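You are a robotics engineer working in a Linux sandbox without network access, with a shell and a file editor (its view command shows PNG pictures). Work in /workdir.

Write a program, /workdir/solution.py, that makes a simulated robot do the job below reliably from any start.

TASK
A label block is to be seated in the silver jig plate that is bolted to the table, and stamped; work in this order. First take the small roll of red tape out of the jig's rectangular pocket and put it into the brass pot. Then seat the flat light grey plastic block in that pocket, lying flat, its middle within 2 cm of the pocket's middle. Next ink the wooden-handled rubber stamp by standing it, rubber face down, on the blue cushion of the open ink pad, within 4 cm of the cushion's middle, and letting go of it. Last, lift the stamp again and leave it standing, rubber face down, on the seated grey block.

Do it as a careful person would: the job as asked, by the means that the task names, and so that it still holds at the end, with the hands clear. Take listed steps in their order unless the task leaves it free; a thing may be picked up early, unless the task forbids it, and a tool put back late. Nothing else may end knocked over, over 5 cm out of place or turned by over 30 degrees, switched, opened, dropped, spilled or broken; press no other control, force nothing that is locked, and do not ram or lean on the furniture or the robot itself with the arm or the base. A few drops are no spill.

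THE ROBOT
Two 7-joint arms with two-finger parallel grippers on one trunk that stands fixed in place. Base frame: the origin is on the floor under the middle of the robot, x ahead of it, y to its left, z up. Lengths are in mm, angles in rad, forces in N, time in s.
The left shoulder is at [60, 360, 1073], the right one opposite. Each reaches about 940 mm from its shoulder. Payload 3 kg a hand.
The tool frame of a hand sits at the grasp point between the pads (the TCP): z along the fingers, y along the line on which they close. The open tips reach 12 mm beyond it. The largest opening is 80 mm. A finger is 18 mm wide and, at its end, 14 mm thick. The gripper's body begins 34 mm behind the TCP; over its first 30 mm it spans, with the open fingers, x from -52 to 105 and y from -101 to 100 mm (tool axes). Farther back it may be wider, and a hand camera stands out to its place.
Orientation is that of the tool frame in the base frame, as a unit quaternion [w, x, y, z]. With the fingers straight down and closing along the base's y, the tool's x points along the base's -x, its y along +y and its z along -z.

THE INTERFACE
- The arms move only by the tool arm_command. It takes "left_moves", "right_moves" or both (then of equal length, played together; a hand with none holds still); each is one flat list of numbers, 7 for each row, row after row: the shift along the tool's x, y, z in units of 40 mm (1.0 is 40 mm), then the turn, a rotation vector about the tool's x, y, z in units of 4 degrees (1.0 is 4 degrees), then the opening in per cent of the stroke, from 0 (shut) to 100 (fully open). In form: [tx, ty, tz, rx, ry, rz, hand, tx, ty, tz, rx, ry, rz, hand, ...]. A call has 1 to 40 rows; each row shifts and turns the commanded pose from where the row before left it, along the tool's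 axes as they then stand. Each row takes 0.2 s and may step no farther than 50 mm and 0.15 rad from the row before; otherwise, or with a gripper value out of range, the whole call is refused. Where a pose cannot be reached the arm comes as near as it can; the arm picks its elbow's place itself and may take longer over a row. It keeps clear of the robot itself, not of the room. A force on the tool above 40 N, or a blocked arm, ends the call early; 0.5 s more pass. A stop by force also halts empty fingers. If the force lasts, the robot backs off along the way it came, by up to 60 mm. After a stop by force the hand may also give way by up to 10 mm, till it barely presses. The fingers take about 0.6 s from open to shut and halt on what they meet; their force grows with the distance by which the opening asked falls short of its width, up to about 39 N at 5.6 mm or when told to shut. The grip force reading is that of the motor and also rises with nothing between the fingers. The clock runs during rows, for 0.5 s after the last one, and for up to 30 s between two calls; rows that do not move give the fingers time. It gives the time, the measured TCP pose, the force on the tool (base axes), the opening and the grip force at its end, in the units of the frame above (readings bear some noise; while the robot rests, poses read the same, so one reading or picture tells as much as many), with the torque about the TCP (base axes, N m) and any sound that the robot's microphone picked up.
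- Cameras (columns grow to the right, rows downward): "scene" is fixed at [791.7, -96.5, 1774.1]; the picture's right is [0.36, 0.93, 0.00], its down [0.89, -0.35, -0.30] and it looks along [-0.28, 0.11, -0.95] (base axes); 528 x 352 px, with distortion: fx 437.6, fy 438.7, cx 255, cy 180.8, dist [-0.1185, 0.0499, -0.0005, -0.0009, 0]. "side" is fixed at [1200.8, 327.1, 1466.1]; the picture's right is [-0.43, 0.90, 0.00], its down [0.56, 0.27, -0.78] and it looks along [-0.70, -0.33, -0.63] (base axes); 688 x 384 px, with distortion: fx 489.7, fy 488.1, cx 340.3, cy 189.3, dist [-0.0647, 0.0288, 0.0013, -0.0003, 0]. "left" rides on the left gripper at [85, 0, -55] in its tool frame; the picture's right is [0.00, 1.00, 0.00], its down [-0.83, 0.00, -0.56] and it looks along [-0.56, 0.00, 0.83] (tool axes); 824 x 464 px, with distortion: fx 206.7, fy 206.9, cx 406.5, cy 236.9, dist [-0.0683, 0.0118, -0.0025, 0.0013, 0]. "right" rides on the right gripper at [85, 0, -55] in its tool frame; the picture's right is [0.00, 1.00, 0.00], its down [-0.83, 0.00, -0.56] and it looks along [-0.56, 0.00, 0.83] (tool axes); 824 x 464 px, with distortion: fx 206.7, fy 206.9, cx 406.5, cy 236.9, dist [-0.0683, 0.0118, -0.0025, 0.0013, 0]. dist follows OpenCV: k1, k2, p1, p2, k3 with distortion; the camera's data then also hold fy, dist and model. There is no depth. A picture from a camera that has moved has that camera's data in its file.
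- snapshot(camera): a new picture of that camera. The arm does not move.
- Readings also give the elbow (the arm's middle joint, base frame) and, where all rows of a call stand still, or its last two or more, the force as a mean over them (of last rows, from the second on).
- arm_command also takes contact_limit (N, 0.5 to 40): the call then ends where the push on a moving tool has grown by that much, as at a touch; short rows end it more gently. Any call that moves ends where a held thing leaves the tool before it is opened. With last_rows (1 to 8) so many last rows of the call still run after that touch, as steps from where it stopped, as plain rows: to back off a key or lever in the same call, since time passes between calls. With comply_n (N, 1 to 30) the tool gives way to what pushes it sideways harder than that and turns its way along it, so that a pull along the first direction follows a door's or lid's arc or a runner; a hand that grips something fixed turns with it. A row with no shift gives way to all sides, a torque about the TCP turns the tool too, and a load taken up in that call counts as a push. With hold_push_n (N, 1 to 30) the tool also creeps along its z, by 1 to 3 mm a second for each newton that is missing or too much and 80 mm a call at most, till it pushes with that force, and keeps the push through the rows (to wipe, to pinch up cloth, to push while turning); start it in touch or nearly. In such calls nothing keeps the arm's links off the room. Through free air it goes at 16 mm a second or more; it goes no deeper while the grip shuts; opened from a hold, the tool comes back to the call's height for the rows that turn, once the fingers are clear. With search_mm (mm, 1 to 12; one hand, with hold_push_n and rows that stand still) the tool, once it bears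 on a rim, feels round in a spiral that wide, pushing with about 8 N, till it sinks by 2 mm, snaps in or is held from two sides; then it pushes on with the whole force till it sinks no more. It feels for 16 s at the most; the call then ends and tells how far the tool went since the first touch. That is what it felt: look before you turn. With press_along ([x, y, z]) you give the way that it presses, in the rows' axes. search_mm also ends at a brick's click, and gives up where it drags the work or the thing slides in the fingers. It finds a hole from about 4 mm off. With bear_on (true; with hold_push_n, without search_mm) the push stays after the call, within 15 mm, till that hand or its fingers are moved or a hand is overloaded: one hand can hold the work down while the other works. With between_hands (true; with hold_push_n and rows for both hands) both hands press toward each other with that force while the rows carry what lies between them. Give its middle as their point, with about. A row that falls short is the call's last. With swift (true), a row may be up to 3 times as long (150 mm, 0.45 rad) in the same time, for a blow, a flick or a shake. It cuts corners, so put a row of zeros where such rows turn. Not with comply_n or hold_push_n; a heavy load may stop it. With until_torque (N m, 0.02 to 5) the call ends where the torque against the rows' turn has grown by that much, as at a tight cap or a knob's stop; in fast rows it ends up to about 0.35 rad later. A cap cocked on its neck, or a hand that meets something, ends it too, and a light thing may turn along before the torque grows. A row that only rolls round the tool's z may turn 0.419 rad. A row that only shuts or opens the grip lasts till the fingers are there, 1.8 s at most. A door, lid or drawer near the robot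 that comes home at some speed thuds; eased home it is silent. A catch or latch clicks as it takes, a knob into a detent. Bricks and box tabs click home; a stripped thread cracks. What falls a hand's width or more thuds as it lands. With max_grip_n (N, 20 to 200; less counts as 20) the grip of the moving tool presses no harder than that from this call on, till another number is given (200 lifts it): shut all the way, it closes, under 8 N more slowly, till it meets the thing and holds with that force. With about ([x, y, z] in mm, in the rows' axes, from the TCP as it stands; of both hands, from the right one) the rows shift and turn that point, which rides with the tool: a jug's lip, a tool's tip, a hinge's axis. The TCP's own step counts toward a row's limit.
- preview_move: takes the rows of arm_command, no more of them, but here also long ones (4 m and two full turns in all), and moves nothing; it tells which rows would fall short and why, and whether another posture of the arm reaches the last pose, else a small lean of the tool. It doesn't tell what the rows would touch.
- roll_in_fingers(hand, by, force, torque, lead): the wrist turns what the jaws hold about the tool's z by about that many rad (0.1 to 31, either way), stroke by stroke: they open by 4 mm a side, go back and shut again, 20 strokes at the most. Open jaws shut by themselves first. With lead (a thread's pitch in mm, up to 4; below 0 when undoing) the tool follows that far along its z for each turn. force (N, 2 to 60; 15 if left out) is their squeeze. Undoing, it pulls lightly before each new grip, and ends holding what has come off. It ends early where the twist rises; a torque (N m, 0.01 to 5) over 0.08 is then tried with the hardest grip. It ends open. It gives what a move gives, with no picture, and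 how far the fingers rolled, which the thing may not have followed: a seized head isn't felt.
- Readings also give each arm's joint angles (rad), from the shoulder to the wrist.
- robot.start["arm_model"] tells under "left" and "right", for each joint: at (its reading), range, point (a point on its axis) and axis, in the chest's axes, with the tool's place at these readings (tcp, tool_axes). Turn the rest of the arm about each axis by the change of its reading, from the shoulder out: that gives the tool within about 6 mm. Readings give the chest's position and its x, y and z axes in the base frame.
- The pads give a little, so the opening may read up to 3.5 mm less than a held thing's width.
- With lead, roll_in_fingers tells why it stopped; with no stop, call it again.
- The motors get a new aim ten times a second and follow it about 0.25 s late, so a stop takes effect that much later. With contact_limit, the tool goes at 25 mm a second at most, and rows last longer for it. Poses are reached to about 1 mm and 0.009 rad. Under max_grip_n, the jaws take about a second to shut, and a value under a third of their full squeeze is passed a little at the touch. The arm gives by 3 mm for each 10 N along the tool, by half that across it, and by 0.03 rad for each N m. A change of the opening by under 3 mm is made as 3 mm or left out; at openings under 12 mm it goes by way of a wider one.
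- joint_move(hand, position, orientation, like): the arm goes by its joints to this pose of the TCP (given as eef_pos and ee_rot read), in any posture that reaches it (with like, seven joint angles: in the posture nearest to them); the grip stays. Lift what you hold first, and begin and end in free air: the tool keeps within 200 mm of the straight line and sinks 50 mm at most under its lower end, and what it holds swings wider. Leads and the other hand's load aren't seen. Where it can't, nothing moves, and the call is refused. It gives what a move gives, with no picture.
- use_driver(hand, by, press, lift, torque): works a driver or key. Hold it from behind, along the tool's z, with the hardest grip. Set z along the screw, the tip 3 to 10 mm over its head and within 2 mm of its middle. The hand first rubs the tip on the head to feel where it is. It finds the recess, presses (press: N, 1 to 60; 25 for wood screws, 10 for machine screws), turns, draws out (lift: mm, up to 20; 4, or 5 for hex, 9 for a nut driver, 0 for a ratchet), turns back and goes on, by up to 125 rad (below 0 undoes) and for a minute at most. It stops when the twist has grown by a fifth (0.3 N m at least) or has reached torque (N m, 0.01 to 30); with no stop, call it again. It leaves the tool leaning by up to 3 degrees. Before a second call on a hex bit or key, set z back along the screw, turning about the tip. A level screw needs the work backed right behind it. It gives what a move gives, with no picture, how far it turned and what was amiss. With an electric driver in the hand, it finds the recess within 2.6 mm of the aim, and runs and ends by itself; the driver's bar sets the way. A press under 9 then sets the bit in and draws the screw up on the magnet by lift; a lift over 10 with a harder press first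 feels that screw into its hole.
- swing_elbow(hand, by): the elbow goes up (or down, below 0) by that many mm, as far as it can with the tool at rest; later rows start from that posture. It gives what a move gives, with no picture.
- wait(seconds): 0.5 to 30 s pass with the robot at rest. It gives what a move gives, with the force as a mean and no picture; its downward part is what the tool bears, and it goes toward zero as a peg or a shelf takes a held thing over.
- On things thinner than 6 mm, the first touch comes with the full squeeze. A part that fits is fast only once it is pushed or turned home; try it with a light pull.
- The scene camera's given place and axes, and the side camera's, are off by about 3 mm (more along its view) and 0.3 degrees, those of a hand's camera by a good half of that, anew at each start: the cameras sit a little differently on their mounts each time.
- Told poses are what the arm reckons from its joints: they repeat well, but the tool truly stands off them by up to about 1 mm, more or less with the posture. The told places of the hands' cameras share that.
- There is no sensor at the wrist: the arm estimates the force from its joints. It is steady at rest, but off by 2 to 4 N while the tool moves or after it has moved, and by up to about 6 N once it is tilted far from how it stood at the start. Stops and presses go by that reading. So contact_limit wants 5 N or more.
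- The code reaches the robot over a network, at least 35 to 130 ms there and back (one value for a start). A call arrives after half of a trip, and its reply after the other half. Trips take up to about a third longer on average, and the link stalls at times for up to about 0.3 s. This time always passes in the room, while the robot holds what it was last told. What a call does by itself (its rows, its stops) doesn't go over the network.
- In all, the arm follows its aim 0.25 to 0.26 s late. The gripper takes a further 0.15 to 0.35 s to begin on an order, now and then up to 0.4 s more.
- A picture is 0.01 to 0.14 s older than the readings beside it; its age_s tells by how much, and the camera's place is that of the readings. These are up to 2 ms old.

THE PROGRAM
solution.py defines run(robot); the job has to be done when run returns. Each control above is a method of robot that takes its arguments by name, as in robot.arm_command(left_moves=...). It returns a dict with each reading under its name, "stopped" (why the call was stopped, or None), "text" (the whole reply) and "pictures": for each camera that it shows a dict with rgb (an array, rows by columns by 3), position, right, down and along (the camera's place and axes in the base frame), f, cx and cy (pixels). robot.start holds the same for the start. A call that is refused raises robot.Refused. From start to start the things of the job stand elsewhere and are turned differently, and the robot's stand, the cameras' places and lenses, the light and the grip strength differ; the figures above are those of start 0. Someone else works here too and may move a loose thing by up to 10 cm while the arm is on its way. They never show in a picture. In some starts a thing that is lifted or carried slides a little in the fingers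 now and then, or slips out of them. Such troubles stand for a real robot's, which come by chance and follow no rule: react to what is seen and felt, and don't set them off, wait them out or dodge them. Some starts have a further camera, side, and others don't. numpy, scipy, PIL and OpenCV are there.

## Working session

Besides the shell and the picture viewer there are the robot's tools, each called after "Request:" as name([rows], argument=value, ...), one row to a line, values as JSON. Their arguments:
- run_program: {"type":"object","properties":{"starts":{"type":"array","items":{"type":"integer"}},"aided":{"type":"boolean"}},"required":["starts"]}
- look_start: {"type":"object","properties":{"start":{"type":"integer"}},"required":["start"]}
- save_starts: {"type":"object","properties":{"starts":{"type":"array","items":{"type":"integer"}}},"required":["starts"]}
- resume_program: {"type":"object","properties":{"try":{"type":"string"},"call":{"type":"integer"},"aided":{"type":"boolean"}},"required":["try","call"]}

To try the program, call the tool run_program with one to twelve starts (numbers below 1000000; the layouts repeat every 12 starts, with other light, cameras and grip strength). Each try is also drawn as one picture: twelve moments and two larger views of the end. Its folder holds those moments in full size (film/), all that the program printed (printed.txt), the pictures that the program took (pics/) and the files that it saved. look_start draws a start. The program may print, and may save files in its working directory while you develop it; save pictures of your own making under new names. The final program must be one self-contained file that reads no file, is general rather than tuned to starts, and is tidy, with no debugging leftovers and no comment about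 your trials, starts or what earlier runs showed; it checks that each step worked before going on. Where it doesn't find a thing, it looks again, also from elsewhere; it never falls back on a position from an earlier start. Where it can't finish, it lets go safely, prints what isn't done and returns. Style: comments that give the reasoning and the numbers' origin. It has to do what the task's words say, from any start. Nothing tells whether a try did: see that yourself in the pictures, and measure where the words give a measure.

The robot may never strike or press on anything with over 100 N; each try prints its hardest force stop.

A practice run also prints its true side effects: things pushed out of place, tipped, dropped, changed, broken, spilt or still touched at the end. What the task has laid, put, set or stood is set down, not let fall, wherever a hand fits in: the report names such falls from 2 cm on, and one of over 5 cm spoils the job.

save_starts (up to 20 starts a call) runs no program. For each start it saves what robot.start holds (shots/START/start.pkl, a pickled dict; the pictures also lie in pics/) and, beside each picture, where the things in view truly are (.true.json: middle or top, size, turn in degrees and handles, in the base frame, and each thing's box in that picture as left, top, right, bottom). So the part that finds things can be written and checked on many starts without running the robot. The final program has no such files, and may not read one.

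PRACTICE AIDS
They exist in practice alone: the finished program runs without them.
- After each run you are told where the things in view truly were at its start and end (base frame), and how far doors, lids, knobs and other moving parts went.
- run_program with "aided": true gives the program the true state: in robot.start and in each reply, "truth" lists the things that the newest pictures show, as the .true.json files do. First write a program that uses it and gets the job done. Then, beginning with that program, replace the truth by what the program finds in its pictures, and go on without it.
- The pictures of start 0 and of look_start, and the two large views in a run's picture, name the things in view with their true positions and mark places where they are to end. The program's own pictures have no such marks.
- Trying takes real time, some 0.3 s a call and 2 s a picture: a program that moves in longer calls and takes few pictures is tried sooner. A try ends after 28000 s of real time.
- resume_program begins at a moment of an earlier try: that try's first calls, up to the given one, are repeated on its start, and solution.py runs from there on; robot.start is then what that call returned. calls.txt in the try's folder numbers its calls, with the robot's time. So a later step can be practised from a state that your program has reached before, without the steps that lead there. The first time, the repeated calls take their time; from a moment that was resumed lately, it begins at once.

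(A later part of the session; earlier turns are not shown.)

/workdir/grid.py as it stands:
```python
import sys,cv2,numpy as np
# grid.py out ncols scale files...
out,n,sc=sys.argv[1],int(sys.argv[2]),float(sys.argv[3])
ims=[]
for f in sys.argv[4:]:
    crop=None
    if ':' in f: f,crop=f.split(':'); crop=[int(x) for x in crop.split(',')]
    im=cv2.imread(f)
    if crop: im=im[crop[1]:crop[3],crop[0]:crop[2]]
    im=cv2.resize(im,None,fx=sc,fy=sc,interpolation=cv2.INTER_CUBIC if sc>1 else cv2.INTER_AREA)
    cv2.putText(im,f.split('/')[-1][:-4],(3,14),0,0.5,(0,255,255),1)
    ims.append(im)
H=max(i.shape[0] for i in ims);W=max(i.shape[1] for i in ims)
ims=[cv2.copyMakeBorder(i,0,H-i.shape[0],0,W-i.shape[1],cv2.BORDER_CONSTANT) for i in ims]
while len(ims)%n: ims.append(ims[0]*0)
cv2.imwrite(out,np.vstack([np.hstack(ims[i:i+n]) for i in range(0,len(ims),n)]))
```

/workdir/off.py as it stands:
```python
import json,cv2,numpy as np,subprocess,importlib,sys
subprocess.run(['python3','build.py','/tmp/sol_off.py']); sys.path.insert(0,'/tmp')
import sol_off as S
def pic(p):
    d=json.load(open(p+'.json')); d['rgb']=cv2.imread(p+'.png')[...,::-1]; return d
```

```bash
cd /workdir; sed -n 261,500p src/f_job.py; cat src/z_debug.py; cat build.py ed.py lg.sh t_plan.py
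```

```text
        face = lattice(np.linspace(-60, 60, 9), np.linspace(-40, 40, 5), [0.0])

        def room(start, end):
            return [obstacles.clearance(face @ turn('z', start.yaw + share * wrap(end.yaw - start.yaw)).T
                                        + (start.at + share * (end.at - start.at)) * (1, 1, 0))
                    for share in np.linspace(0, 1, 9)]

        for legs in ([block, goal], [block, corner, goal]):
            rooms = [value for start, end in zip(legs, legs[1:]) for value in room(start, end)]
            if rooms[-1] > 0 and min(rooms) >= min(rooms[0], 10) - CELL - 0.5:  # no tighter than it lies now
                return max(12 - rooms[-1], 0) + 10 * len(legs), legs[1]
        return None

    def station(self):
        """Where on the front edge the block is to overhang, so that one arm gets it from there into the
        pocket.  Gives where to slide it next, and the hand and its poses for laying it."""
        bench, block = self.bench, self.things['block']
        obstacles, all_round = bench.obstacles(but=['block']), bench.all_round()
        axes = turn('z', block.yaw + wrap(bench.inward + 90 - block.yaw, 180))
        foot = block.at + heading(bench.inward) * (BLOCK[1] / 2 - Scoop.OVERHANG - bench.from_edge(block.at))
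        foot[2] = TABLE
        ways, options = list(self.ways_into_pocket()), []
        for offset in range(-400, 410, 10):
            goal = Thing('block', foot + offset * heading(bench.inward + 90), axes)
            leg = on_map(bench.top, goal.at + 60 * heading(bench.inward)) and self.slides_to(goal, obstacles)
            for cost, hand, laying in ways if leg else []:
                arm = hand.arm
                taking = Scoop(arm, hand.side, bench.inward, 25).taking(goal.at)
                slack = min(arm.slack(pose) for pose in taking)
                if slack > 15 and obstacles.clearance(placed(hand_points(40), taking[4])) > MARGIN:
                    options.append((cost + leg[0] + 0.1 * abs(offset) + 0.2 * max(80 - slack, 0)
                                    + 60 * sum(apart(taking[0], pose) < 40 for pose in arm.shunned),
                                    leg[1], hand, laying, taking))
        for _, goal, hand, laying, taking in sorted(options, key=cost_of)[:60]:
            if hand.arm.posture_for(taking + laying, all_round):
                return goal, hand, laying
        raise Setback('the block has no free way to the edge')

    def press(self, goal, spot, angles=range(0, 360, 30)):
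        """Bring both fingertips down on the block, so that they can go on with it to a goal.
        Gives the arm, and its pose for the block at the goal."""
        def plan():
            block, obstacles = self.things['block'], self.bench.obstacles(but=['block', 'jig'])
            options = []
            for cost, pose, gap in presses_on(block, spot, angles):
                change = hand_for(in_hand(block, pose), goal.at, goal.axes) - pose
                change[3] = wrap(change[3])
                if min(obstacles.clearance(placed(hand_points(gap), pose + share * change))
                       for share in np.linspace(0, 1, 6)) > MARGIN:
                    options.append((cost, pose, (gap, change)))
            return self.choose(options, 40, ['block', 'jig'], lift=HOVER, then=lambda pose, note: [pose + note[1]])

        arm, pose, (gap, change) = self.hover_over(plan, *['block'] * (not self.block_on_jig()))
        arm.set_gap(gap)
        arm.move(shifted(pose, 25 * UP))
        if not arm.feel(pose_at((*pose[:2], min(pose[2], pose[2] + change[2]) - 5), *pose[3:])):
            del self.things['block']
            raise Setback('the fingers did not meet the block')
        return arm, pose + change

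    def rub(self, arm, *poses):
        """From a touch, go through the poses on the level and lift off.  Aiming 2.5 mm lower makes the
        arm press with about 7 N; the pads hold the block better than the bench or the jig does, so it
        goes along.  A stop by force only cuts this short, since the block is checked afterwards."""
        level = [pose_at((*pose[:2], arm.pose[2] - 2.5), *pose[3:]) for pose in (arm.pose, *poses)]
        stopped = arm.send(arm.rows(level, 5.0, 3.0))
        if stopped and 'blocked' in stopped:
            arm.fail(poses[-1], stopped)
        arm.move(shifted(arm.pose, 30 * UP), step=15.0)

    def bring_block_to_edge(self):
        """The block is as wide as the hand opens and too flat to take from above,
        so it is drawn over the bench's edge to be taken by its faces."""
        bench = self.bench
        for _ in range(8):
            block = self.things['block']
            above = block.at + max(30 - bench.from_edge(block.at), 0) * heading(bench.inward)
            view = self.look(self.view_from_above(above), 'block')
            block = self.things['block']
            if apart(block.at, above) > 40:  # it has been moved, and is seen aslant
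                continue
            if not bench.fit_edge(view, block.at, 200.0, 25.0) and bench.from_edge(block.at) < 60:
                raise Setback('the edge of the bench is not in sight')
            goal, hand, laying = self.station()
            change = goal.at - block.at
            if (abs(bench.from_edge(block.at) + Scoop.OVERHANG - BLOCK[1] / 2) < 3
                    and np.linalg.norm(change) < 12 and abs(wrap(goal.yaw - block.yaw)) < 3):
                return hand, laying
            # The fingers press on the half that stays on the bench.
            arm, end = self.press(goal, (0.0, 8 * np.sign(goal.axes[:, 1] @ heading(bench.inward))))
            self.rub(arm, end)
            self.things['block'] = Thing('block', goal.at, goal.axes, doubt=15.0)
        raise Setback('the block does not follow the fingers')

    def scoop(self, arm, side, laying):
        """Take the overhanging block by its faces.  The fingers slope by 25 degrees, which keeps
        the wrist above the bench; the lower one tips the block up to that slope before they shut."""
        block = self.things['block']
        hand = Scoop(arm, side, self.bench.inward + wrap(block.yaw + 90 - self.bench.inward, 180), 25)
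        above, beside, before, under, grip, away = taking = hand.taking(block.at)
        arm.set_gap(40.0)
        self.travel(arm, taking + laying)
        arm.preview([beside, before, under, grip, away])
        arm.move(beside, before, step=20.0)
        taken = not arm.feel(under, 8.0) and not arm.feel(grip, 10.0)
        if taken:
            arm.set_gap(0.0)
            taken = abs(arm.gap - BLOCK[2]) < 4
        if not taken:
            arm.set_gap(40.0)
            arm.move(*[under] * (arm.pose[2] > under[2] + 8), before, beside, above, step=8.0)
            raise Setback('the fingers did not get hold of the block')
        arm.held = Thing('block', (0, BLOCK[2] / 2, TIP - Scoop.BITE + BLOCK[1] / 2), turn('x', 90))
        arm.move(away, step=10.0)

    def lay(self, arm, poses):
        _, down, *arc, out, away = poses
        self.travel(arm, poses)
        arm.feel(shifted(down, -5 * UP))
        arm.held = None
        arm.set_gap(48.0)
        for pose in arc:
            arm.feel(pose)
        arm.move(shifted(arm.pose, (out - arc[-1])[:3]), step=4.0)
        arm.move(away, step=20.0)

    def fetch_block(self):
        jig = self.things['jig']
        if jig.doubt > 8:
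            self.look(self.view_from_above(jig.at), 'jig')
        hand, laying = self.bring_block_to_edge()
        self.scoop(hand.arm, hand.side, laying)
        try:
            self.lay(hand.arm, laying)
        finally:
            if not hand.arm.held:  # laid or slipped: it counts as on the jig till it is seen or felt not to be
                self.things['block'] = self.pocket(self.things['block'])

    def pocket(self, block):
        """The block's pose when seated."""
        jig = self.things['jig']
        return Thing('block', jig.at + POCKET[2] * UP, turn('z', block.yaw + wrap(jig.yaw - block.yaw, 180)), 15.0)

    def settle_block(self):
        """Slide the block that lies on the jig till it sinks into the pocket, and feel that it has:
        the fingertips stand near opposite corners, and with an edge on the rim one is 4 mm higher."""
        block = self.things['block'] = self.bench.find_on_jig(self.view_from_above(self.things['jig'].at).view())
        goal = self.pocket(block)
        arm, end = self.press(goal, (0.0, 0.0), (60, 120, 240, 300))
        # Sunk, and seen to be in place: the pocket leaves it 2 mm each way, and the picture errs by 3.
        self.seated = abs(arm.pose[2] - end[2]) < 2 and apart(block.at, goal.at) < 7
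        if self.seated:
            arm.move(shifted(arm.pose, 30 * UP), step=15.0)
        else:  # to the pocket and round about it; once it has sunk, the fingers pass over it
            self.rub(arm, *[end + [*goal.axes @ (x, y, 0), twist, 0, 0] for x, y, twist in (
                (0, 0, 0), (0, 3, 0), (3, 3, 1.5), (3, -3, -1.5), (-3, -3, 1.5), (-3, 3, -1.5), (0, 0, 0))])
        self.things['block'] = goal

    # -- the whole

    def stands_on(self, base, size):
        """Whether the stamp stands there with its rubber, 32 mm wide, inside the edges."""
        stamp, base = self.things.get('stamp'), self.things.get(base)
        return bool(stamp and base and stamp.upright and base.covers(stamp.at, size, -14))

    def still_to_do(self):
        steps = (('putting the tape into the pot', self.bench.tape_in_pot()),
                 ('seating the block in the jig', self.seated),
                 ('inking the stamp', self.inked),
                 ('standing the stamp on the block', self.seated and self.stands_on('block', BLOCK)))
        return [name for name, done in steps if not done]

    def step(self):
        """Do the next thing that is still to do."""
        things = self.things
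        if not self.bench.tape_in_pot():
            self.transfer('tape', 'pot', lambda held: places_in_pot(held, things['pot']))
        elif not self.block_on_jig():
            self.fetch_block()
        elif not self.seated:
            self.settle_block()
        elif not self.inked:
            self.transfer('stamp', 'pad', lambda held: places_on_face(held, things['pad'], CUSHION))
            self.inked = self.stands_on('pad', CUSHION)
        else:
            self.transfer('stamp', 'block', lambda held: places_on_face(held, things['block'], BLOCK))

    def put_away(self, arm):
        """Set down what a hand still holds: the block where it came from, the others on a bare place."""
        name = arm.held.name
        if name == 'block':
            hand = Scoop(arm, 1 if arm.pose[5] < 0 else -1, self.bench.inward, 45)
            self.lay(arm, hand.laying(self.things['block'].at + Scoop.OVERHANG * hand.forward))
        else:
            spots = sorted(((0.05 * apart(spot, arm.pose), spot) for spot in self.bench.free_spots(name)), key=cost_of)
            places = places_on_edge if name == 'tape' else places_on_bench
            self.set_down(arm, lambda held: places(held, spots[:40]), [])

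    def back_off(self):
        """After a setback: set down what is still held, lift the hand clear and open it."""
        arm = self.busy
        if not arm:
            return
        for _ in range(2):
            if arm.held:
                with contextlib.suppress(Setback):
                    self.put_away(arm)
        if arm.held:  # no plan is left: straight down till it rests on something
            arm.send(arm.rows([pose_at((*arm.pose[:2], TABLE), *arm.pose[3:])], 4.0, 2.0), contact_limit=6.0)
            arm.held = None
            arm.set_gap(min(arm.gap + 15, STROKE))
        along = axes_of(arm.pose)[:, 2]
        out = shifted(arm.pose, -25 * along * (along[2] > -0.8))  # fingers that lie low may be under something
        arm.send(arm.rows([out, shifted(out, 60 * UP)], 15.0, 7.0))
        arm.set_gap(STROKE)


def run(robot):
    job, unsure = Job(robot), True
    for _ in range(30):  # the job has seven steps; the rest is for setbacks
        try:
            if unsure:
                job.back_off()
                if not job.bench.fixtures:
                    job.begin()
                job.survey()
                if not job.still_to_do():
                    break
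            job.step()
            unsure = not job.still_to_do()  # the end is checked on a fresh look, with the hands away
        except Setback as setback:
            print(f'Trying again, since {setback}.')
            unsure = True
    else:
        with contextlib.suppress(Setback):
            job.back_off()
    with contextlib.suppress(Setback):
        job.retire()
    left = job.still_to_do()
    print(f'Not done: {"; ".join(left)}.' if left else 'All done.')

# ======================= debug only
import time as _time, pickle as _pickle, builtins as _b
np.set_printoptions(precision=1, suppress=True, linewidth=220)
_TN = {'tape': 'insulating tape', 'pot': 'brass oil pot', 'block': 'plastic test coupon', 'jig': 'pocket of the coupon jig', 'stamp': 'rubber stamp', 'pad': 'ink pad'}
_S = {'truth': [], 'n': 0, 't': 0, 'pics': []}
def _true(name):
    for t in _S['truth'] or []:
        if t['name'] == _TN[name] and (('top' in t) == (name in ('jig', 'pad'))): return t
class _Robot:
    def __init__(s, robot): s.r = robot; s.start = robot.start; s.Refused = robot.Refused; _S['truth'] = robot.start.get('truth')
    def __getattr__(s, k):
        f = getattr(s.r, k)
        def g(**kw):
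            r = f(**kw); _S['n'] += 1; _S['t'] = r.get('time_s', _S['t'])
            if k == 'snapshot':
                _S['truth'] = r.get('truth'); _S['pic'] = r['pictures'][kw['camera']]
                _S['pics'].append((_S['n'], kw['camera'], _S['pic']['position'], {n: _true(n) for n in _TN}))
                for n in _TN:
                    t = _true(n)
                    if t:
                        c = np.array(t.get('centre', t.get('top'))); o = _S.get(n)
                        if o is None or np.linalg.norm(o - c) > 1.5: print(f"      true {n} {c} yaw {t['yaw']:.0f} tilt {t.get('tilt', 0):.0f}  [{_S['n']}]"); _S[n] = c
            if k == 'joint_move': print(f"      hop {kw['hand']} off {np.degrees(np.abs(np.array(r[kw['hand'] + '_joint angles']) - kw['like']).max()):.0f}")
            if r.get('stopped') and 'as much as was asked' not in r['stopped']: print('      STOP', _S['n'], r['stopped'])
            if k == 'arm_command' and 'sound' in r['text'].lower(): print('      SOUND', _S['n'], [l for l in r['text'].split('\n') if 'sound' in l.lower()])
            return r
        return g
_update = Bench.update
def _upd(self, view, wanted, others=()):
    old = dict(self.things); found = _update(self, view, wanted, others); out = ''
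    for n in NAMES:
        th = self.things.get(n)
        if th is not None and th is not old.get(n):
            t = _true(n); out += f' | {n}'
            if t:
                c = np.array(t.get('centre', t.get('top'))); mid = th.at + th.axes @ [0, 0, 39 if n == 'stamp' else 0]
                out += f" e{(mid - c)[:2]}" + (f" {wrap(th.yaw - t['yaw'], 180):.1f}d" if n not in ('pot', 'tape') else '')
            else: out += f' {th.at} {th.yaw:.0f}'
            out += f" ±{th.doubt:.0f}" + ('' if th.upright else ' LYING')
    print(f"    see[{_S['n']}]{out}", *(['MISSING', found] if found else []))
    return found
Bench.update = _upd
def _trace(cls, name):
    f = getattr(cls, name)
    def g(self, *a, **k):
        print(f"  > {name} [{_S['n']}] t={_S['t']:.0f}", *[x.side if isinstance(x, Arm) else x for x in a if isinstance(x, (str, np.ndarray, Arm, int))], *([a[1][1]] if name == 'lay' else [a[0].at, a[0].yaw] if name == 'press' else []))
        return f(self, *a, **k)
    setattr(cls, name, g)
for _n in ('transfer', 'pick', 'set_down', 'press', 'scoop', 'lay', 'settle_block', 'survey', 'put_away'): _trace(Job, _n)
_ch = Arm.check_hold
def _check(self, view):
    h0 = self.held; _ch(self, view); h = self.held; t = _true(h.name); th = in_room(h, self.pose)
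    e = th.at + th.axes @ [0, 0, 39 if h.name == 'stamp' else 0] - t['centre'] if t else None
    print(f"    hold {h.name}", f"moved {h.at - h0.at} {np.degrees(np.arcsin((h.axes @ h0.axes.T)[0, 2])):.1f}d" if h is not h0 else '', f"err {e} tilt {np.degrees(np.arccos(min(abs(th.axes[2, 2]), 1))):.0f} true {t and t['tilt']}")
Arm.check_hold = _check
_feel = Arm.feel
def _f(self, pose, force=6.0):
    r = _feel(self, pose, force)
    if r: print(f"    touch [{_S['n']}] short by {self.pose[:3] - pose[:3]}")
    return r
Arm.feel = _f
_move = Arm.move
def _m(self, *poses, **k):
    q = self.chain.follow(self.joints, [self.pose, *poses], Obstacles([(0, np.zeros(GRID.shape[:2]))])) if len(poses) > 4 else None
    _move(self, *poses, **k)
    if q is not None and np.abs(q - self.joints).max() > 0.2: print('      MODEL', np.degrees(q).round(), np.degrees(self.joints).round())
Arm.move = _m
_rub = Job.rub
def _r(self, arm, *poses):
    print(f"    rub dz {arm.pose[2] - poses[-1][2]:.1f} by {(poses[-1] - arm.pose)[[0, 1, 3]]}"); _rub(self, arm, *poses)
Job.rub = _r
_foj = Bench.find_on_jig
def _fj(self, view):
    th = _foj(self, view); t = _true('block'); j = self.things['jig']
    print('    on jig', j.local(th.at)[:2], round(wrap(th.yaw - j.yaw, 180), 1), 'err', t and (th.at - t['centre'])[:2]); return th
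Bench.find_on_jig = _fj
_log = []
def print(*a):
    _log.append(' '.join(str(round(x, 1) if isinstance(x, float) else x)[:900] for x in a))
    if _log[-1][0] != ' ': _b.print(_log[-1][:150])
_run = run
def run(robot):
    try: _run(_Robot(robot))
    except Exception:
        import traceback; print(traceback.format_exc()[-900:])
    print('END t', _S['t'], 'calls', _S['n'], 'cpu', round(_time.process_time()))
    open('log.txt', 'w').write('\n'.join(_log) + '\n'); _pickle.dump(_S['pics'], open('pics.pkl', 'wb'))
import sys,glob
parts=sorted(glob.glob('/workdir/src/[a-m]_*.py'))+sys.argv[2:]
open(sys.argv[1],'w').write(''.join(open(p).read() for p in parts))
def sub(p,*pairs):
    p='/workdir/src/'+p; s=open(p).read()
    for a,b in pairs:
        assert s.count(a)==1,(p,a,s.count(a)); s=s.replace(a,b)
    open(p,'w').write(s)
def cut(p,a,b,new):
    p='/workdir/src/'+p; s=open(p).read(); i=s.index(a); j=s.index(b,i) if b else len(s); open(p,'w').write(s[:i]+new+s[j:])
#!/bin/bash
# lg.sh run [pattern to drop]
tail -n +7 runs/$1/log.txt | grep -v -E "^    see\[[0-9]+\]$" | sed 's/stopped in row/row/; s/; the commanded pose.*//' | uniq | cut -c1-${2:-170}
# dry run of the planner: kinematics only, beliefs are the truth.  t_plan.py layout[:seed] ...
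import sys,time; sys.path.insert(0,'/workdir')
from off import *; import data
from scipy.spatial.transform import Rotation as R
np.set_printoptions(precision=0,suppress=True,linewidth=200)
LOG=[]; VERB='-v' in sys.argv
def say(*a):
    LOG.append(' '.join(str(x) for x in a))
class Fake:
    class Refused(Exception): pass
    def __init__(s,st): s.start=dict(st); s.r=dict(st); s.ch={k:S.Chain(st,k) for k in('left','right')}; s.hops=0; s.rows=0; s.low=99
    def put(s,side,q):
        P,_,T=s.ch[side].frames(q); x,y,z,w=R.from_matrix(T).as_quat()
        s.r={**s.r,side+'_joint angles':q,side+'_eef_pos':P[7],side+'_ee_rot':[w,x,y,z],'stopped':None}
        if s.job.bench.fixtures: s.low=min(s.low,s.ch[side].clearance(q,s.ob))
    def joint_move(s,hand,position,orientation,like):
        s.hops+=1; s.put(hand,np.array(like)); return s.r
    def preview_move(s,**k): return {'text':'ok'}
    def arm_command(s,**k):
        side='left' if 'left_moves' in k else 'right'; ch=s.ch[side]; q=np.array(s.r[side+'_joint angles'])
        P,_,T=ch.frames(q); p=P[7]; s.r={**s.r,'stopped':None}
        if s.job.bench.fixtures: s.ob=s.job.bench.obstacles(but=['tape','stamp'],with_top=True)
        for row in np.reshape(k[side+'_moves'],(-1,7)):
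            assert np.linalg.norm(row[:3])*40<=50 and np.radians(np.linalg.norm(row[3:6])*4)<=0.15,row
            s.rows+=1; p=p+T@row[:3]*40; T=T@R.from_rotvec(row[3:6]*4,degrees=True).as_matrix()
            q2=ch.solve(q,S.pose_of(p,T))
            if q2 is None or (q2<ch.low).any() or (q2>ch.high).any(): say('   FELL SHORT',side,p,None if q2 is None else np.degrees(q2)); break
            q=q2; s.put(side,q)
        s.r={**s.r,side+'_finger_gap':row[6]*0.8 if row[6]>0 else s.width}
        return s.r
def dry(layout,seed):
    LOG.clear(); st=data.start(layout); f=Fake(st); f.width=12
    job=S.Job(f); f.job=job; b=job.bench
    views=[S.View(st['pictures'][k]) for k in('scene','right','left')]
    b.find_top(views[0],views[1:]); T=data.truth_of(layout)
    b.inward=T['jig'][3]+90; b.edge=b.edge+S.heading(b.inward)*(b.from_edge(T['jig'][:3])-110)
    for n,k,z in(('pad','cushion',780),('jig','jig',780),('block','block',780),('pot','pot',780),('tape','tape',799.5),('stamp','stamp',780)):
        b.things[n]=S.Thing(n,(*T[k][:2],z),S.turn('z',T[k][3]),5)
    job.scene=lambda:None
    for job.busy in job.arms: job.retire()
    ref=f'dev/begin/{layout}'
    import os
    if os.path.exists(ref+'_scene.png'):
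        views=[S.View(pic(ref+'_'+k)) for k in('scene','right','left')]; e,i=b.edge,b.inward; b.find_top(views[0],views[1:]); b.edge,b.inward=e,i
    b.chart_fixtures(views,[a.shoulder for a in job.arms])
    if seed:
        rng=np.random.default_rng(seed*12+layout); n=['tape','block','stamp','pot','pad'][seed%5]; th=b.things[n]
        ob=b.obstacles(but=[n])
        for _ in range(300):
            at=th.at+rng.uniform(50,100)*S.heading(rng.uniform(0,360)); at[2]=789.5 if n=='tape' else 780
            new=S.Thing(n,at,S.turn('z',rng.uniform(-25,25))@th.axes,5); pts=S.GRID[S.footprint(new.parts())]+780*S.UP
            if ob.clearance(pts)>5 and S.on_map(b.inside,at)>35: b.things[n]=new; say('moved',n,th.at,at); break
    b.update=lambda *a:[]; b.find_on_jig=lambda v:b.things["block"]; b.fit_edge=lambda *a:True
    for a in job.arms: a.view=lambda:None; a.calibrate=lambda:None; a.check_hold=lambda v:None
    def feel(arm,pose,force=6.):
        who=sys._getframe(1).f_code.co_name; touch=who in('set_down','press') or (who=='lay' and arm.held)
        arm.move(S.shifted(pose,5.5*S.UP*bool(touch)),step=20.); return bool(touch)
    S.Arm.feel=feel
    def wrapm(name):
        g=getattr(job,name)
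        def h(*a):
            if name=='pick': f.width=S.grip_width(a[2]); say(' pick',a[2].name,a[0].side,a[1])
            if name=='scoop': f.width=12; say(' scoop',a[0].side,a[1],b.things['block'].at)
            if name=='lay': say(' lay',a[1][1],np.degrees(a[0].joints))
            r=g(*a)
            if name=='lay': say('   end',np.degrees(a[0].joints))
            if name=='press': say(' press',r[0].side,r[0].pose,'->',r[1][:4])
            if name=='set_down': say('  down',a[2],a[0].pose)
            return r
        setattr(job,name,h)
    for n in('pick','set_down','scoop','lay','press'): wrapm(n)
    S.print=say; J=S.Job; S.Job=lambda r:job; t0=time.process_time()
    try: S.run(f)
    finally: S.Job=J
    bad=[l for l in LOG if 'again' in l or 'SHORT' in l]
    picks=''.join(l.split()[1][0]+l.split()[2][0].upper()+' ' for l in LOG if l.startswith(' pick'))
    print(f"{layout}:{seed} {LOG[-1][:40]} {picks} press {sum(l.startswith(' press') for l in LOG)} hops {f.hops} rows {f.rows} link {f.low:.0f} cpu {time.process_time()-t0:.0f} trouble {len(bad)}",LOG[0] if seed else '',*[l[:110] for l in dict.fromkeys(bad)][:2],flush=True)
    if VERB: print('\n'.join(list(dict.fromkeys(LOG))[:40]))
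for a in sys.argv[1:]:
    if a[0]!='-': l,_,s=a.partition(':'); dry(int(l),int(s or 0))
```

```bash
cd /workdir; ./lg.sh 021_start4 | sed -n 55,110p; cat runs/021_start4/calls.txt | sed -n 155,200p | cut -c1-150; ls runs/021_start4/pics | tail -60 | head -40
```

```text
    see[131] | stamp e[-1.2  0.4] -3.1d ±5
  > pick [132] t=238 left [885.8  -8.6 840.  -15.   45.    0. ]
  > set_down [136] t=246 left
      true stamp [714. 313. 858.] yaw 10 tilt 1  [139]
    hold stamp  err [-0.5  0.9  0.8] tilt 0 true 1
    see[139] | pad e[-2.7  2.2] -0.1d ±5
    touch [141] short by [ 0.2 -0.9  6.4]
      true stamp [710. 308. 833.] yaw 11 tilt 0  [144]
    see[144] | stamp e[-1.2 -1.9] -0.4d ±5
  > transfer [144] t=256 stamp block
      hop left off 0
    see[149] | stamp e[-1.5 -1.6] 6.9d ±6
  > pick [150] t=270 left [ 708.5  306.4  854.  -105.    30.     0. ]
  > set_down [154] t=277 left
      true stamp [ 706. -199.  866.] yaw 83 tilt 0  [157]
    hold stamp  err [ 1.5 -0.9 -0.6] tilt 0 true 0
    touch [159] short by [ 0.8 -0.3  5.5]
      true stamp [ 707. -199.  841.] yaw 84 tilt 0  [162]
    see[162] | stamp e[-0.5 -0.8] -0.5d ±6
  > survey [164] t=293
      hop left off 1
    see[169] | block e[  6.6 545.8] 7.6d ±14
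    see[172] MISSING ['block']
    see[173] MISSING ['block']
    see[175] MISSING ['block']
Trying again, since the block is not where it was.
  > survey [177] t=317
    see[183] MISSING ['block']
    see[184] MISSING ['block']
    see[186] MISSING ['block']
Trying again, since the block is not where it was.
  > survey [188] t=339
    see[191] | block e[  6.7 545.8] 7.6d ±14
    see[194] MISSING ['block']
    see[195] MISSING ['block']
    see[197] MISSING ['block']
Trying again, since the block is not where it was.
  > survey [199] t=361
    see[205] MISSING ['block']
    see[206] MISSING ['block']
    see[208] MISSING ['block']
Trying again, since the block is not where it was.
  > survey [210] t=383
    see[216] MISSING ['block']
    see[217] MISSING ['block']
    see[219] MISSING ['block']
Trying again, since the block is not where it was.
  > survey [221] t=405
    see[224] | block e[  6.7 545.7] 7.6d ±14
    see[227] MISSING ['block']
    see[228] MISSING ['block']
    see[230] MISSING ['block']
Trying again, since the block is not where it was.
  > survey [232] t=426
    see[235] MISSING ['block']
    see[238] MISSING ['block']
155 277.5 s preview_move
156 282.9 s arm_command
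157 283.0 s snapshot
158 284.2 s arm_command
159 286.6 s arm_command
160 287.8 s arm_command
161 289.2 s arm_command
162 289.3 s snapshot
163 291.5 s arm_command
164 292.7 s arm_command
165 295.4 s arm_command
166 299.4 s joint_move
167 299.6 s preview_move
168 300.9 s arm_command
169 301.0 s snapshot
170 303.1 s preview_move
171 308.9 s arm_command
172 309.0 s snapshot
173 311.1 s snapshot
174 313.6 s arm_command
175 313.6 s snapshot
176 316.6 s arm_command
177 317.4 s arm_command
178 317.6 s preview_move
179 323.0 s arm_command
180 323.1 s snapshot
181 325.1 s preview_move
182 331.1 s arm_command
183 331.1 s snapshot
184 333.1 s snapshot
185 335.5 s arm_command
186 335.6 s snapshot
187 338.5 s arm_command
188 339.3 s arm_command
189 339.5 s preview_move
190 344.9 s arm_command
191 345.0 s snapshot
192 347.1 s preview_move
193 353.0 s arm_command
194 353.1 s snapshot
195 355.1 s snapshot
196 357.4 s arm_command
197 357.5 s snapshot
198 360.5 s arm_command
199 361.3 s arm_command
200 361.5 s preview_move
451_scene.json
451_scene.png
453_left.json
453_left.png
458_scene.json
458_scene.png
461_left.json
461_left.png
462_scene.json
462_scene.png
464_left.json
464_left.png
469_scene.json
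469_scene.png
472_left.json
472_left.png
473_scene.json
473_scene.png
475_left.json
475_left.png
480_scene.json
480_scene.png
483_left.json
483_left.png
484_scene.json
484_scene.png
486_left.json
486_left.png
491_scene.json
491_scene.png
494_left.json
494_left.png
495_scene.json
495_scene.png
497_left.json
497_left.png
502_scene.json
502_scene.png
505_left.json
505_left.png
```

```bash
cd /workdir; ls runs/021_start4/pics | head -8; python3 grid.py /tmp/a.png 1 2 runs/021_start4/pics/502_scene.png
```

```text
000_left.json
000_left.png
000_right.json
000_right.png
000_scene.json
000_scene.png
000_side.json
000_side.png
```

View /tmp/a.png

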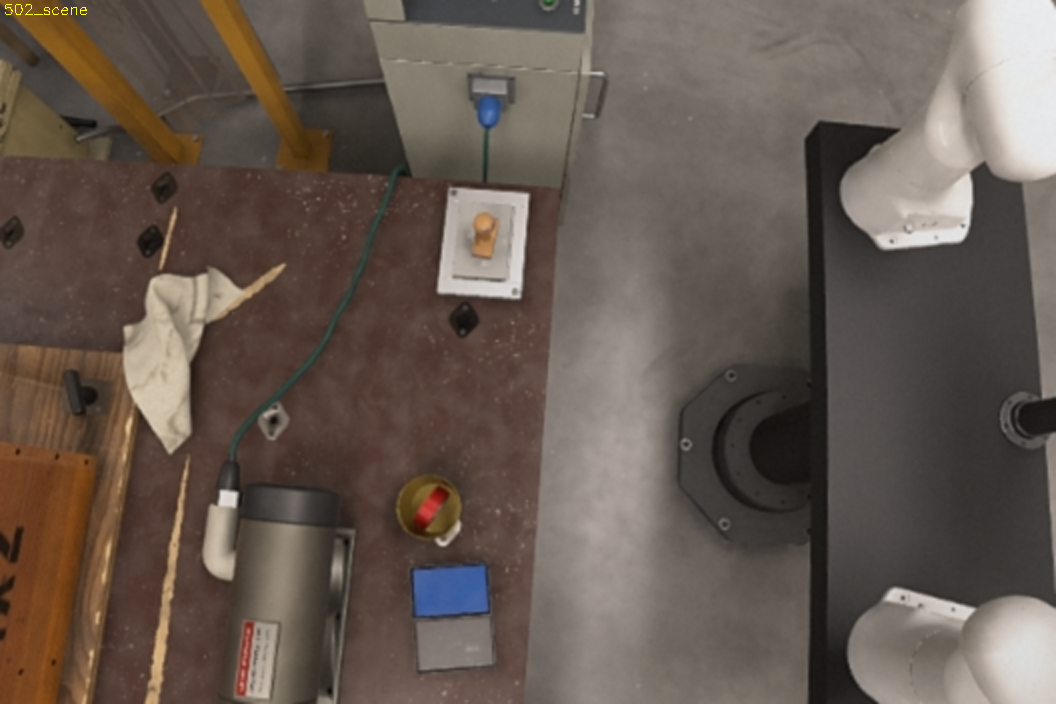

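```bash
cd /workdir; ./lg.sh 021_start8 | sed -n 1,36p; ./lg.sh 021_start7 | sed -n 1,32p;  ./lg.sh 021_start10 | sed -n 1,40p; ls runs/021_start7/pics | grep png | head -20 | tr '\n' ' '; ls runs/021_start8/pics | grep png | head -24 | tr '\n' ' '
```

```text
    see[12] | pad e[-0.3  1.8] 0.5d ±12 | jig e[-0.7  5.3] 0.3d ±13 | block e[0.1 3.7] -0.0d ±12 | pot e[-0.6  2.3] ±12 | tape e[0.4 3.7] ±13 | stamp e[-0.6  2.6] -0.6d ±
  > survey [12] t=12
    see[13] | block e[0.1 3.7] 0.1d ±12 | stamp e[-1.2  2.8] -0.3d ±13
  > transfer [13] t=12 tape pot
      hop right off 12
    see[18] | tape e[1.9 0.4] ±5
  > pick [19] t=28 right [ 647.7 -243.4  811.5  -45.    30.     0. ]
  > set_down [23] t=35 right
      true tape [700. -24. 836.] yaw -156 tilt 89  [26]
    hold tape moved [1.1 0.  1.6] 0.3d err [-0.8  1.2  0.4] tilt 90 true 89
    touch [28] short by [-0.1 -0.7  6.6]
      true tape [701. -26. 811.] yaw -150 tilt 90  [31]
    see[31] | tape e[1.3 2.1] ±5 LYING
  > transfer [31] t=46 tape pot
    see[34] | tape e[-0.1 -0.4] ±5 LYING
  > pick [35] t=53 right [695.  -29.7 836.1  29.9  15.    0. ]
  > set_down [39] t=60 right
      STOP 41 row 6 (right hand): the held thing left the tool
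Trying again, since the tape slipped out of the fingers.
  > survey [43] t=65
      true tape [676.  26. 789.] yaw 107 tilt 0  [46]
      true pot [669. 102. 820.] yaw -91 tilt 0  [46]
    see[46] | pad e[-0.8  2.2] 1.2d ±12 | pot e[-0.3  1.8] ±12 | tape e[0.7 3.3] ±12
  > transfer [46] t=72 tape pot
      hop right off 1
    see[51] | tape e[ 0.4 -1.2] ±5
Trying again, since no hand can take the tape on.
  > survey [53] t=85
    see[56] | pot e[-0.4  1.6] ±12
  > transfer [56] t=92 tape pot
Trying again, since no hand can take the tape on.
  > survey [56] t=92
    see[57] | pad e[-0.7  1.8] 1.2d ±12
  > transfer [57] t=92 tape pot
Trying again, since no hand can take the tape on.
  > survey [57] t=92
    see[12] | pad e[-6.2  3.6] 1.0d ±14 | jig e[-3.6  3.3] 0.3d ±12 | block e[-4.2  3.7] 0.2d ±12 | pot e[-3.6  4.8] ±13 | tape e[-2.4  2.7] ±12 | stamp e[-3.5  4.2] -0.3
  > survey [12] t=12
    see[13] | tape e[-2.5  2.8] ±12
  > transfer [13] t=12 tape pot
    see[16] | tape e[-2.  -0.2] ±5
    see[19] | tape e[-0.5 -0.5] ±5
      hop right off 1
    see[24] | tape e[-0.1 -0.6] ±5
  > pick [25] t=36 right [ 705.  -320.4  811.5   15.    30.     0. ]
  > set_down [29] t=43 right
      true tape [675.  25. 836.] yaw -120 tilt 90  [32]
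    hold tape  err [ 0.1 -0.   0.2] tilt 90 true 90
    touch [34] short by [ 1.1 -0.1  5.7]
      true tape [677.  28. 811.] yaw -120 tilt 90  [37]
    see[37] | tape e[ 2.6 -0.1] ±5 LYING
  > transfer [37] t=56 tape pot
    see[42] | tape e[-1.3  1.7] ±6 LYING
  > pick [43] t=72 left [ 675.7   29.7  837.  -119.8    0.     0. ]
  > set_down [47] t=79 left
      true tape [774.  65. 907.] yaw -120 tilt 90  [50]
    hold tape moved [16.7  0.  -7.5] -0.0d err [ 8.6 15.5  7.2] tilt 90 true 90
    see[50] | pot e[-2.   0.9] ±7
      true tape [764.  48. 900.] yaw -133 tilt 89  [53]
    hold tape  err [12.6 13.1  7.1] tilt 90 true 89
    see[53] | pot e[-1.7  1.3] ±6
    touch [55] short by [-0.4 -0.5 12.9]
      true tape [764.  48. 815.] yaw -135 tilt 90  [58]
      true pot [766.  50. 820.] yaw 58 tilt 0  [58]
    see[58] | pot e[-1.6  1.5] ±7 | tape e[0.4 3.5] ±6 LYING
    see[63] | jig e[-0.3  0.1] -0.0d ±6
    see[66] | block e[-0.9 -0.1] -0.1d ±6
  > press [66] t=113 [613.6 -44.  780. ] 89.8
    see[12] | pad e[-3.6 -4.7] 0.4d ±15 | jig e[-3.8 -1.4] 0.0d ±14 | block e[-3.5 -1.7] 0.0d ±14 | pot e[-3.  -1.7] ±14 | tape e[-3.5 -1.9] ±13 | stamp e[-4.4 -2.1] 0.9d
  > survey [12] t=13
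    see[13] | pad e[-1.9 -5.1] 2.1d ±15 | tape e[-3.  -1.9] ±13
  > transfer [13] t=13 tape pot
    see[16] | tape e[-0.6 -0.9] ±5
      hop right off 1
    see[21] | tape e[ 2.  -2.1] ±5
  > pick [22] t=41 right [ 664.9 -233.9  811.5  165.    30.     0. ]
  > set_down [26] t=49 right
      true tape [774. -50. 831.] yaw -89 tilt 87  [29]
    hold tape  err [ 0.5 -0.3  5.2] tilt 90 true 87
    touch [31] short by [ 0.4 -0.3 10.3]
      true tape [772. -49. 811.] yaw -90 tilt 90  [34]
    see[34] | tape e[ 2.6 -1.6] ±5 LYING
  > transfer [34] t=59 tape pot
    see[37] | tape e[ 0.1 -2.1] ±6 LYING
  > pick [38] t=66 right [772.1 -57.9 836.1  90.   15.    0. ]
  > set_down [42] t=73 right
      STOP 44 row 1 (right hand): the held thing left the tool
Trying again, since the tape slipped out of the fingers.
  > survey [46] t=76
      true tape [769. -55. 810.] yaw -89 tilt 90  [49]
    see[49] | pot e[-3.1 -1.9] ±14
  > transfer [49] t=84 tape pot
    see[52] | tape e[ 0.7 -2.7] ±5 LYING
  > pick [53] t=94 right [769.7 -57.7 837.   90.7   0.    0. ]
  > set_down [57] t=102 right
      true tape [630.  80. 903.] yaw -90 tilt 90  [60]
    hold tape  err [ 0.6 -1.9  4.3] tilt 90 true 90
    see[60] | pot e[ 0.3 -1.7] ±7
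    touch [62] short by [ 1.2 -0.3  9.5]
      true tape [635.  78. 815.] yaw -90 tilt 90  [65]
    see[65] | tape e[-0.7  0.3] ±6 LYING
    see[68] | jig e[ 0.5 -1.3] -0.0d ±6
    see[71] | block e[ 0.9 -1.5] -0.2d ±6
  > press [71] t=124 [565.  -77.4 780. ] 89.9
    see[74] | block e[ 0.4 -1.7] -0.1d ±6
    touch [78] short by [0.1 0.9 5.3]
    rub dz 0.3 by [-47.5  -0.6   0.1]
      true block [566. -79. 786.] yaw -90 tilt 0  [83]
000_left.png 000_right.png 000_scene.png 000_side.png 001_scene.png 003_right.png 008_left.png 012_scene.png 013_right.png 014_left.png 015_scene.png 019_right.png 022_right.png 028_right.png 039_right.png 045_right.png 052_left.png 061_left.png 065_left.png 071_left.png 000_left.png 000_right.png 000_scene.png 000_side.png 001_scene.png 003_right.png 008_left.png 012_scene.png 013_right.png 014_left.png 015_scene.png 021_right.png 031_right.png 038_right.png 042_right.png 057_scene.png 063_right.png 070_scene.png 071_scene.png 072_scene.png 073_scene.png 074_scene.png 075_scene.png 076_scene.png 
```

```bash
cd /workdir; python3 grid.py /tmp/a.png 2 1 runs/021_start7/pics/061_left.png runs/021_start7/pics/065_left.png runs/021_start8/pics/063_right.png runs/021_start8/pics/042_right.png; cat dev/replay.py
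```

```text
# loads the hand pictures of runs with their truth, calibrated
import sys,glob,pickle,os; sys.path.insert(0,'/workdir')
from off import *
np.set_printoptions(precision=1,suppress=True,linewidth=200)
a=np.radians(34); Ct=np.array([[0,1,0],[-np.cos(a),0,-np.sin(a)],[-np.sin(a),0,np.cos(a)]])
class FA(S.Arm):
    pose=None; gap=80.
    def __init__(s,side): s.side=side; s.mount=np.zeros(3); s.robot=s; s.held=None
    def put(s,p,gap=80.):
        R=np.array([p['right'],p['down'],p['along']]).T@Ct; s.pose=S.pose_of(np.array(p['position'])-R@[84.5,0,-54.8],R); s.p=p; s.gap=gap
    def snapshot(s,camera): return {'pictures':{camera:s.p}}
def run(r):
    L=pickle.load(open(f'{r}/pics.pkl','rb')); F=[f[:-4] for f in sorted(glob.glob(f'{r}/pics/*.png')) if '/000_' not in f]
    if len(L)!=len(F) or len(L[0])!=4 or not os.path.exists(f'{r}/pics/000_left.png'): return
    arms={k:FA(k) for k in('left','right')}
    for k,arm in arms.items(): arm.put(pic(f'{r}/pics/000_{k}')); arm.calibrate()
    for (n,cam,pos,T),f in zip(L,F):
        p=pic(f); arm=arms.get(cam)
        if arm: arm.put(p)
        yield n,f,cam,arm,p,T
```

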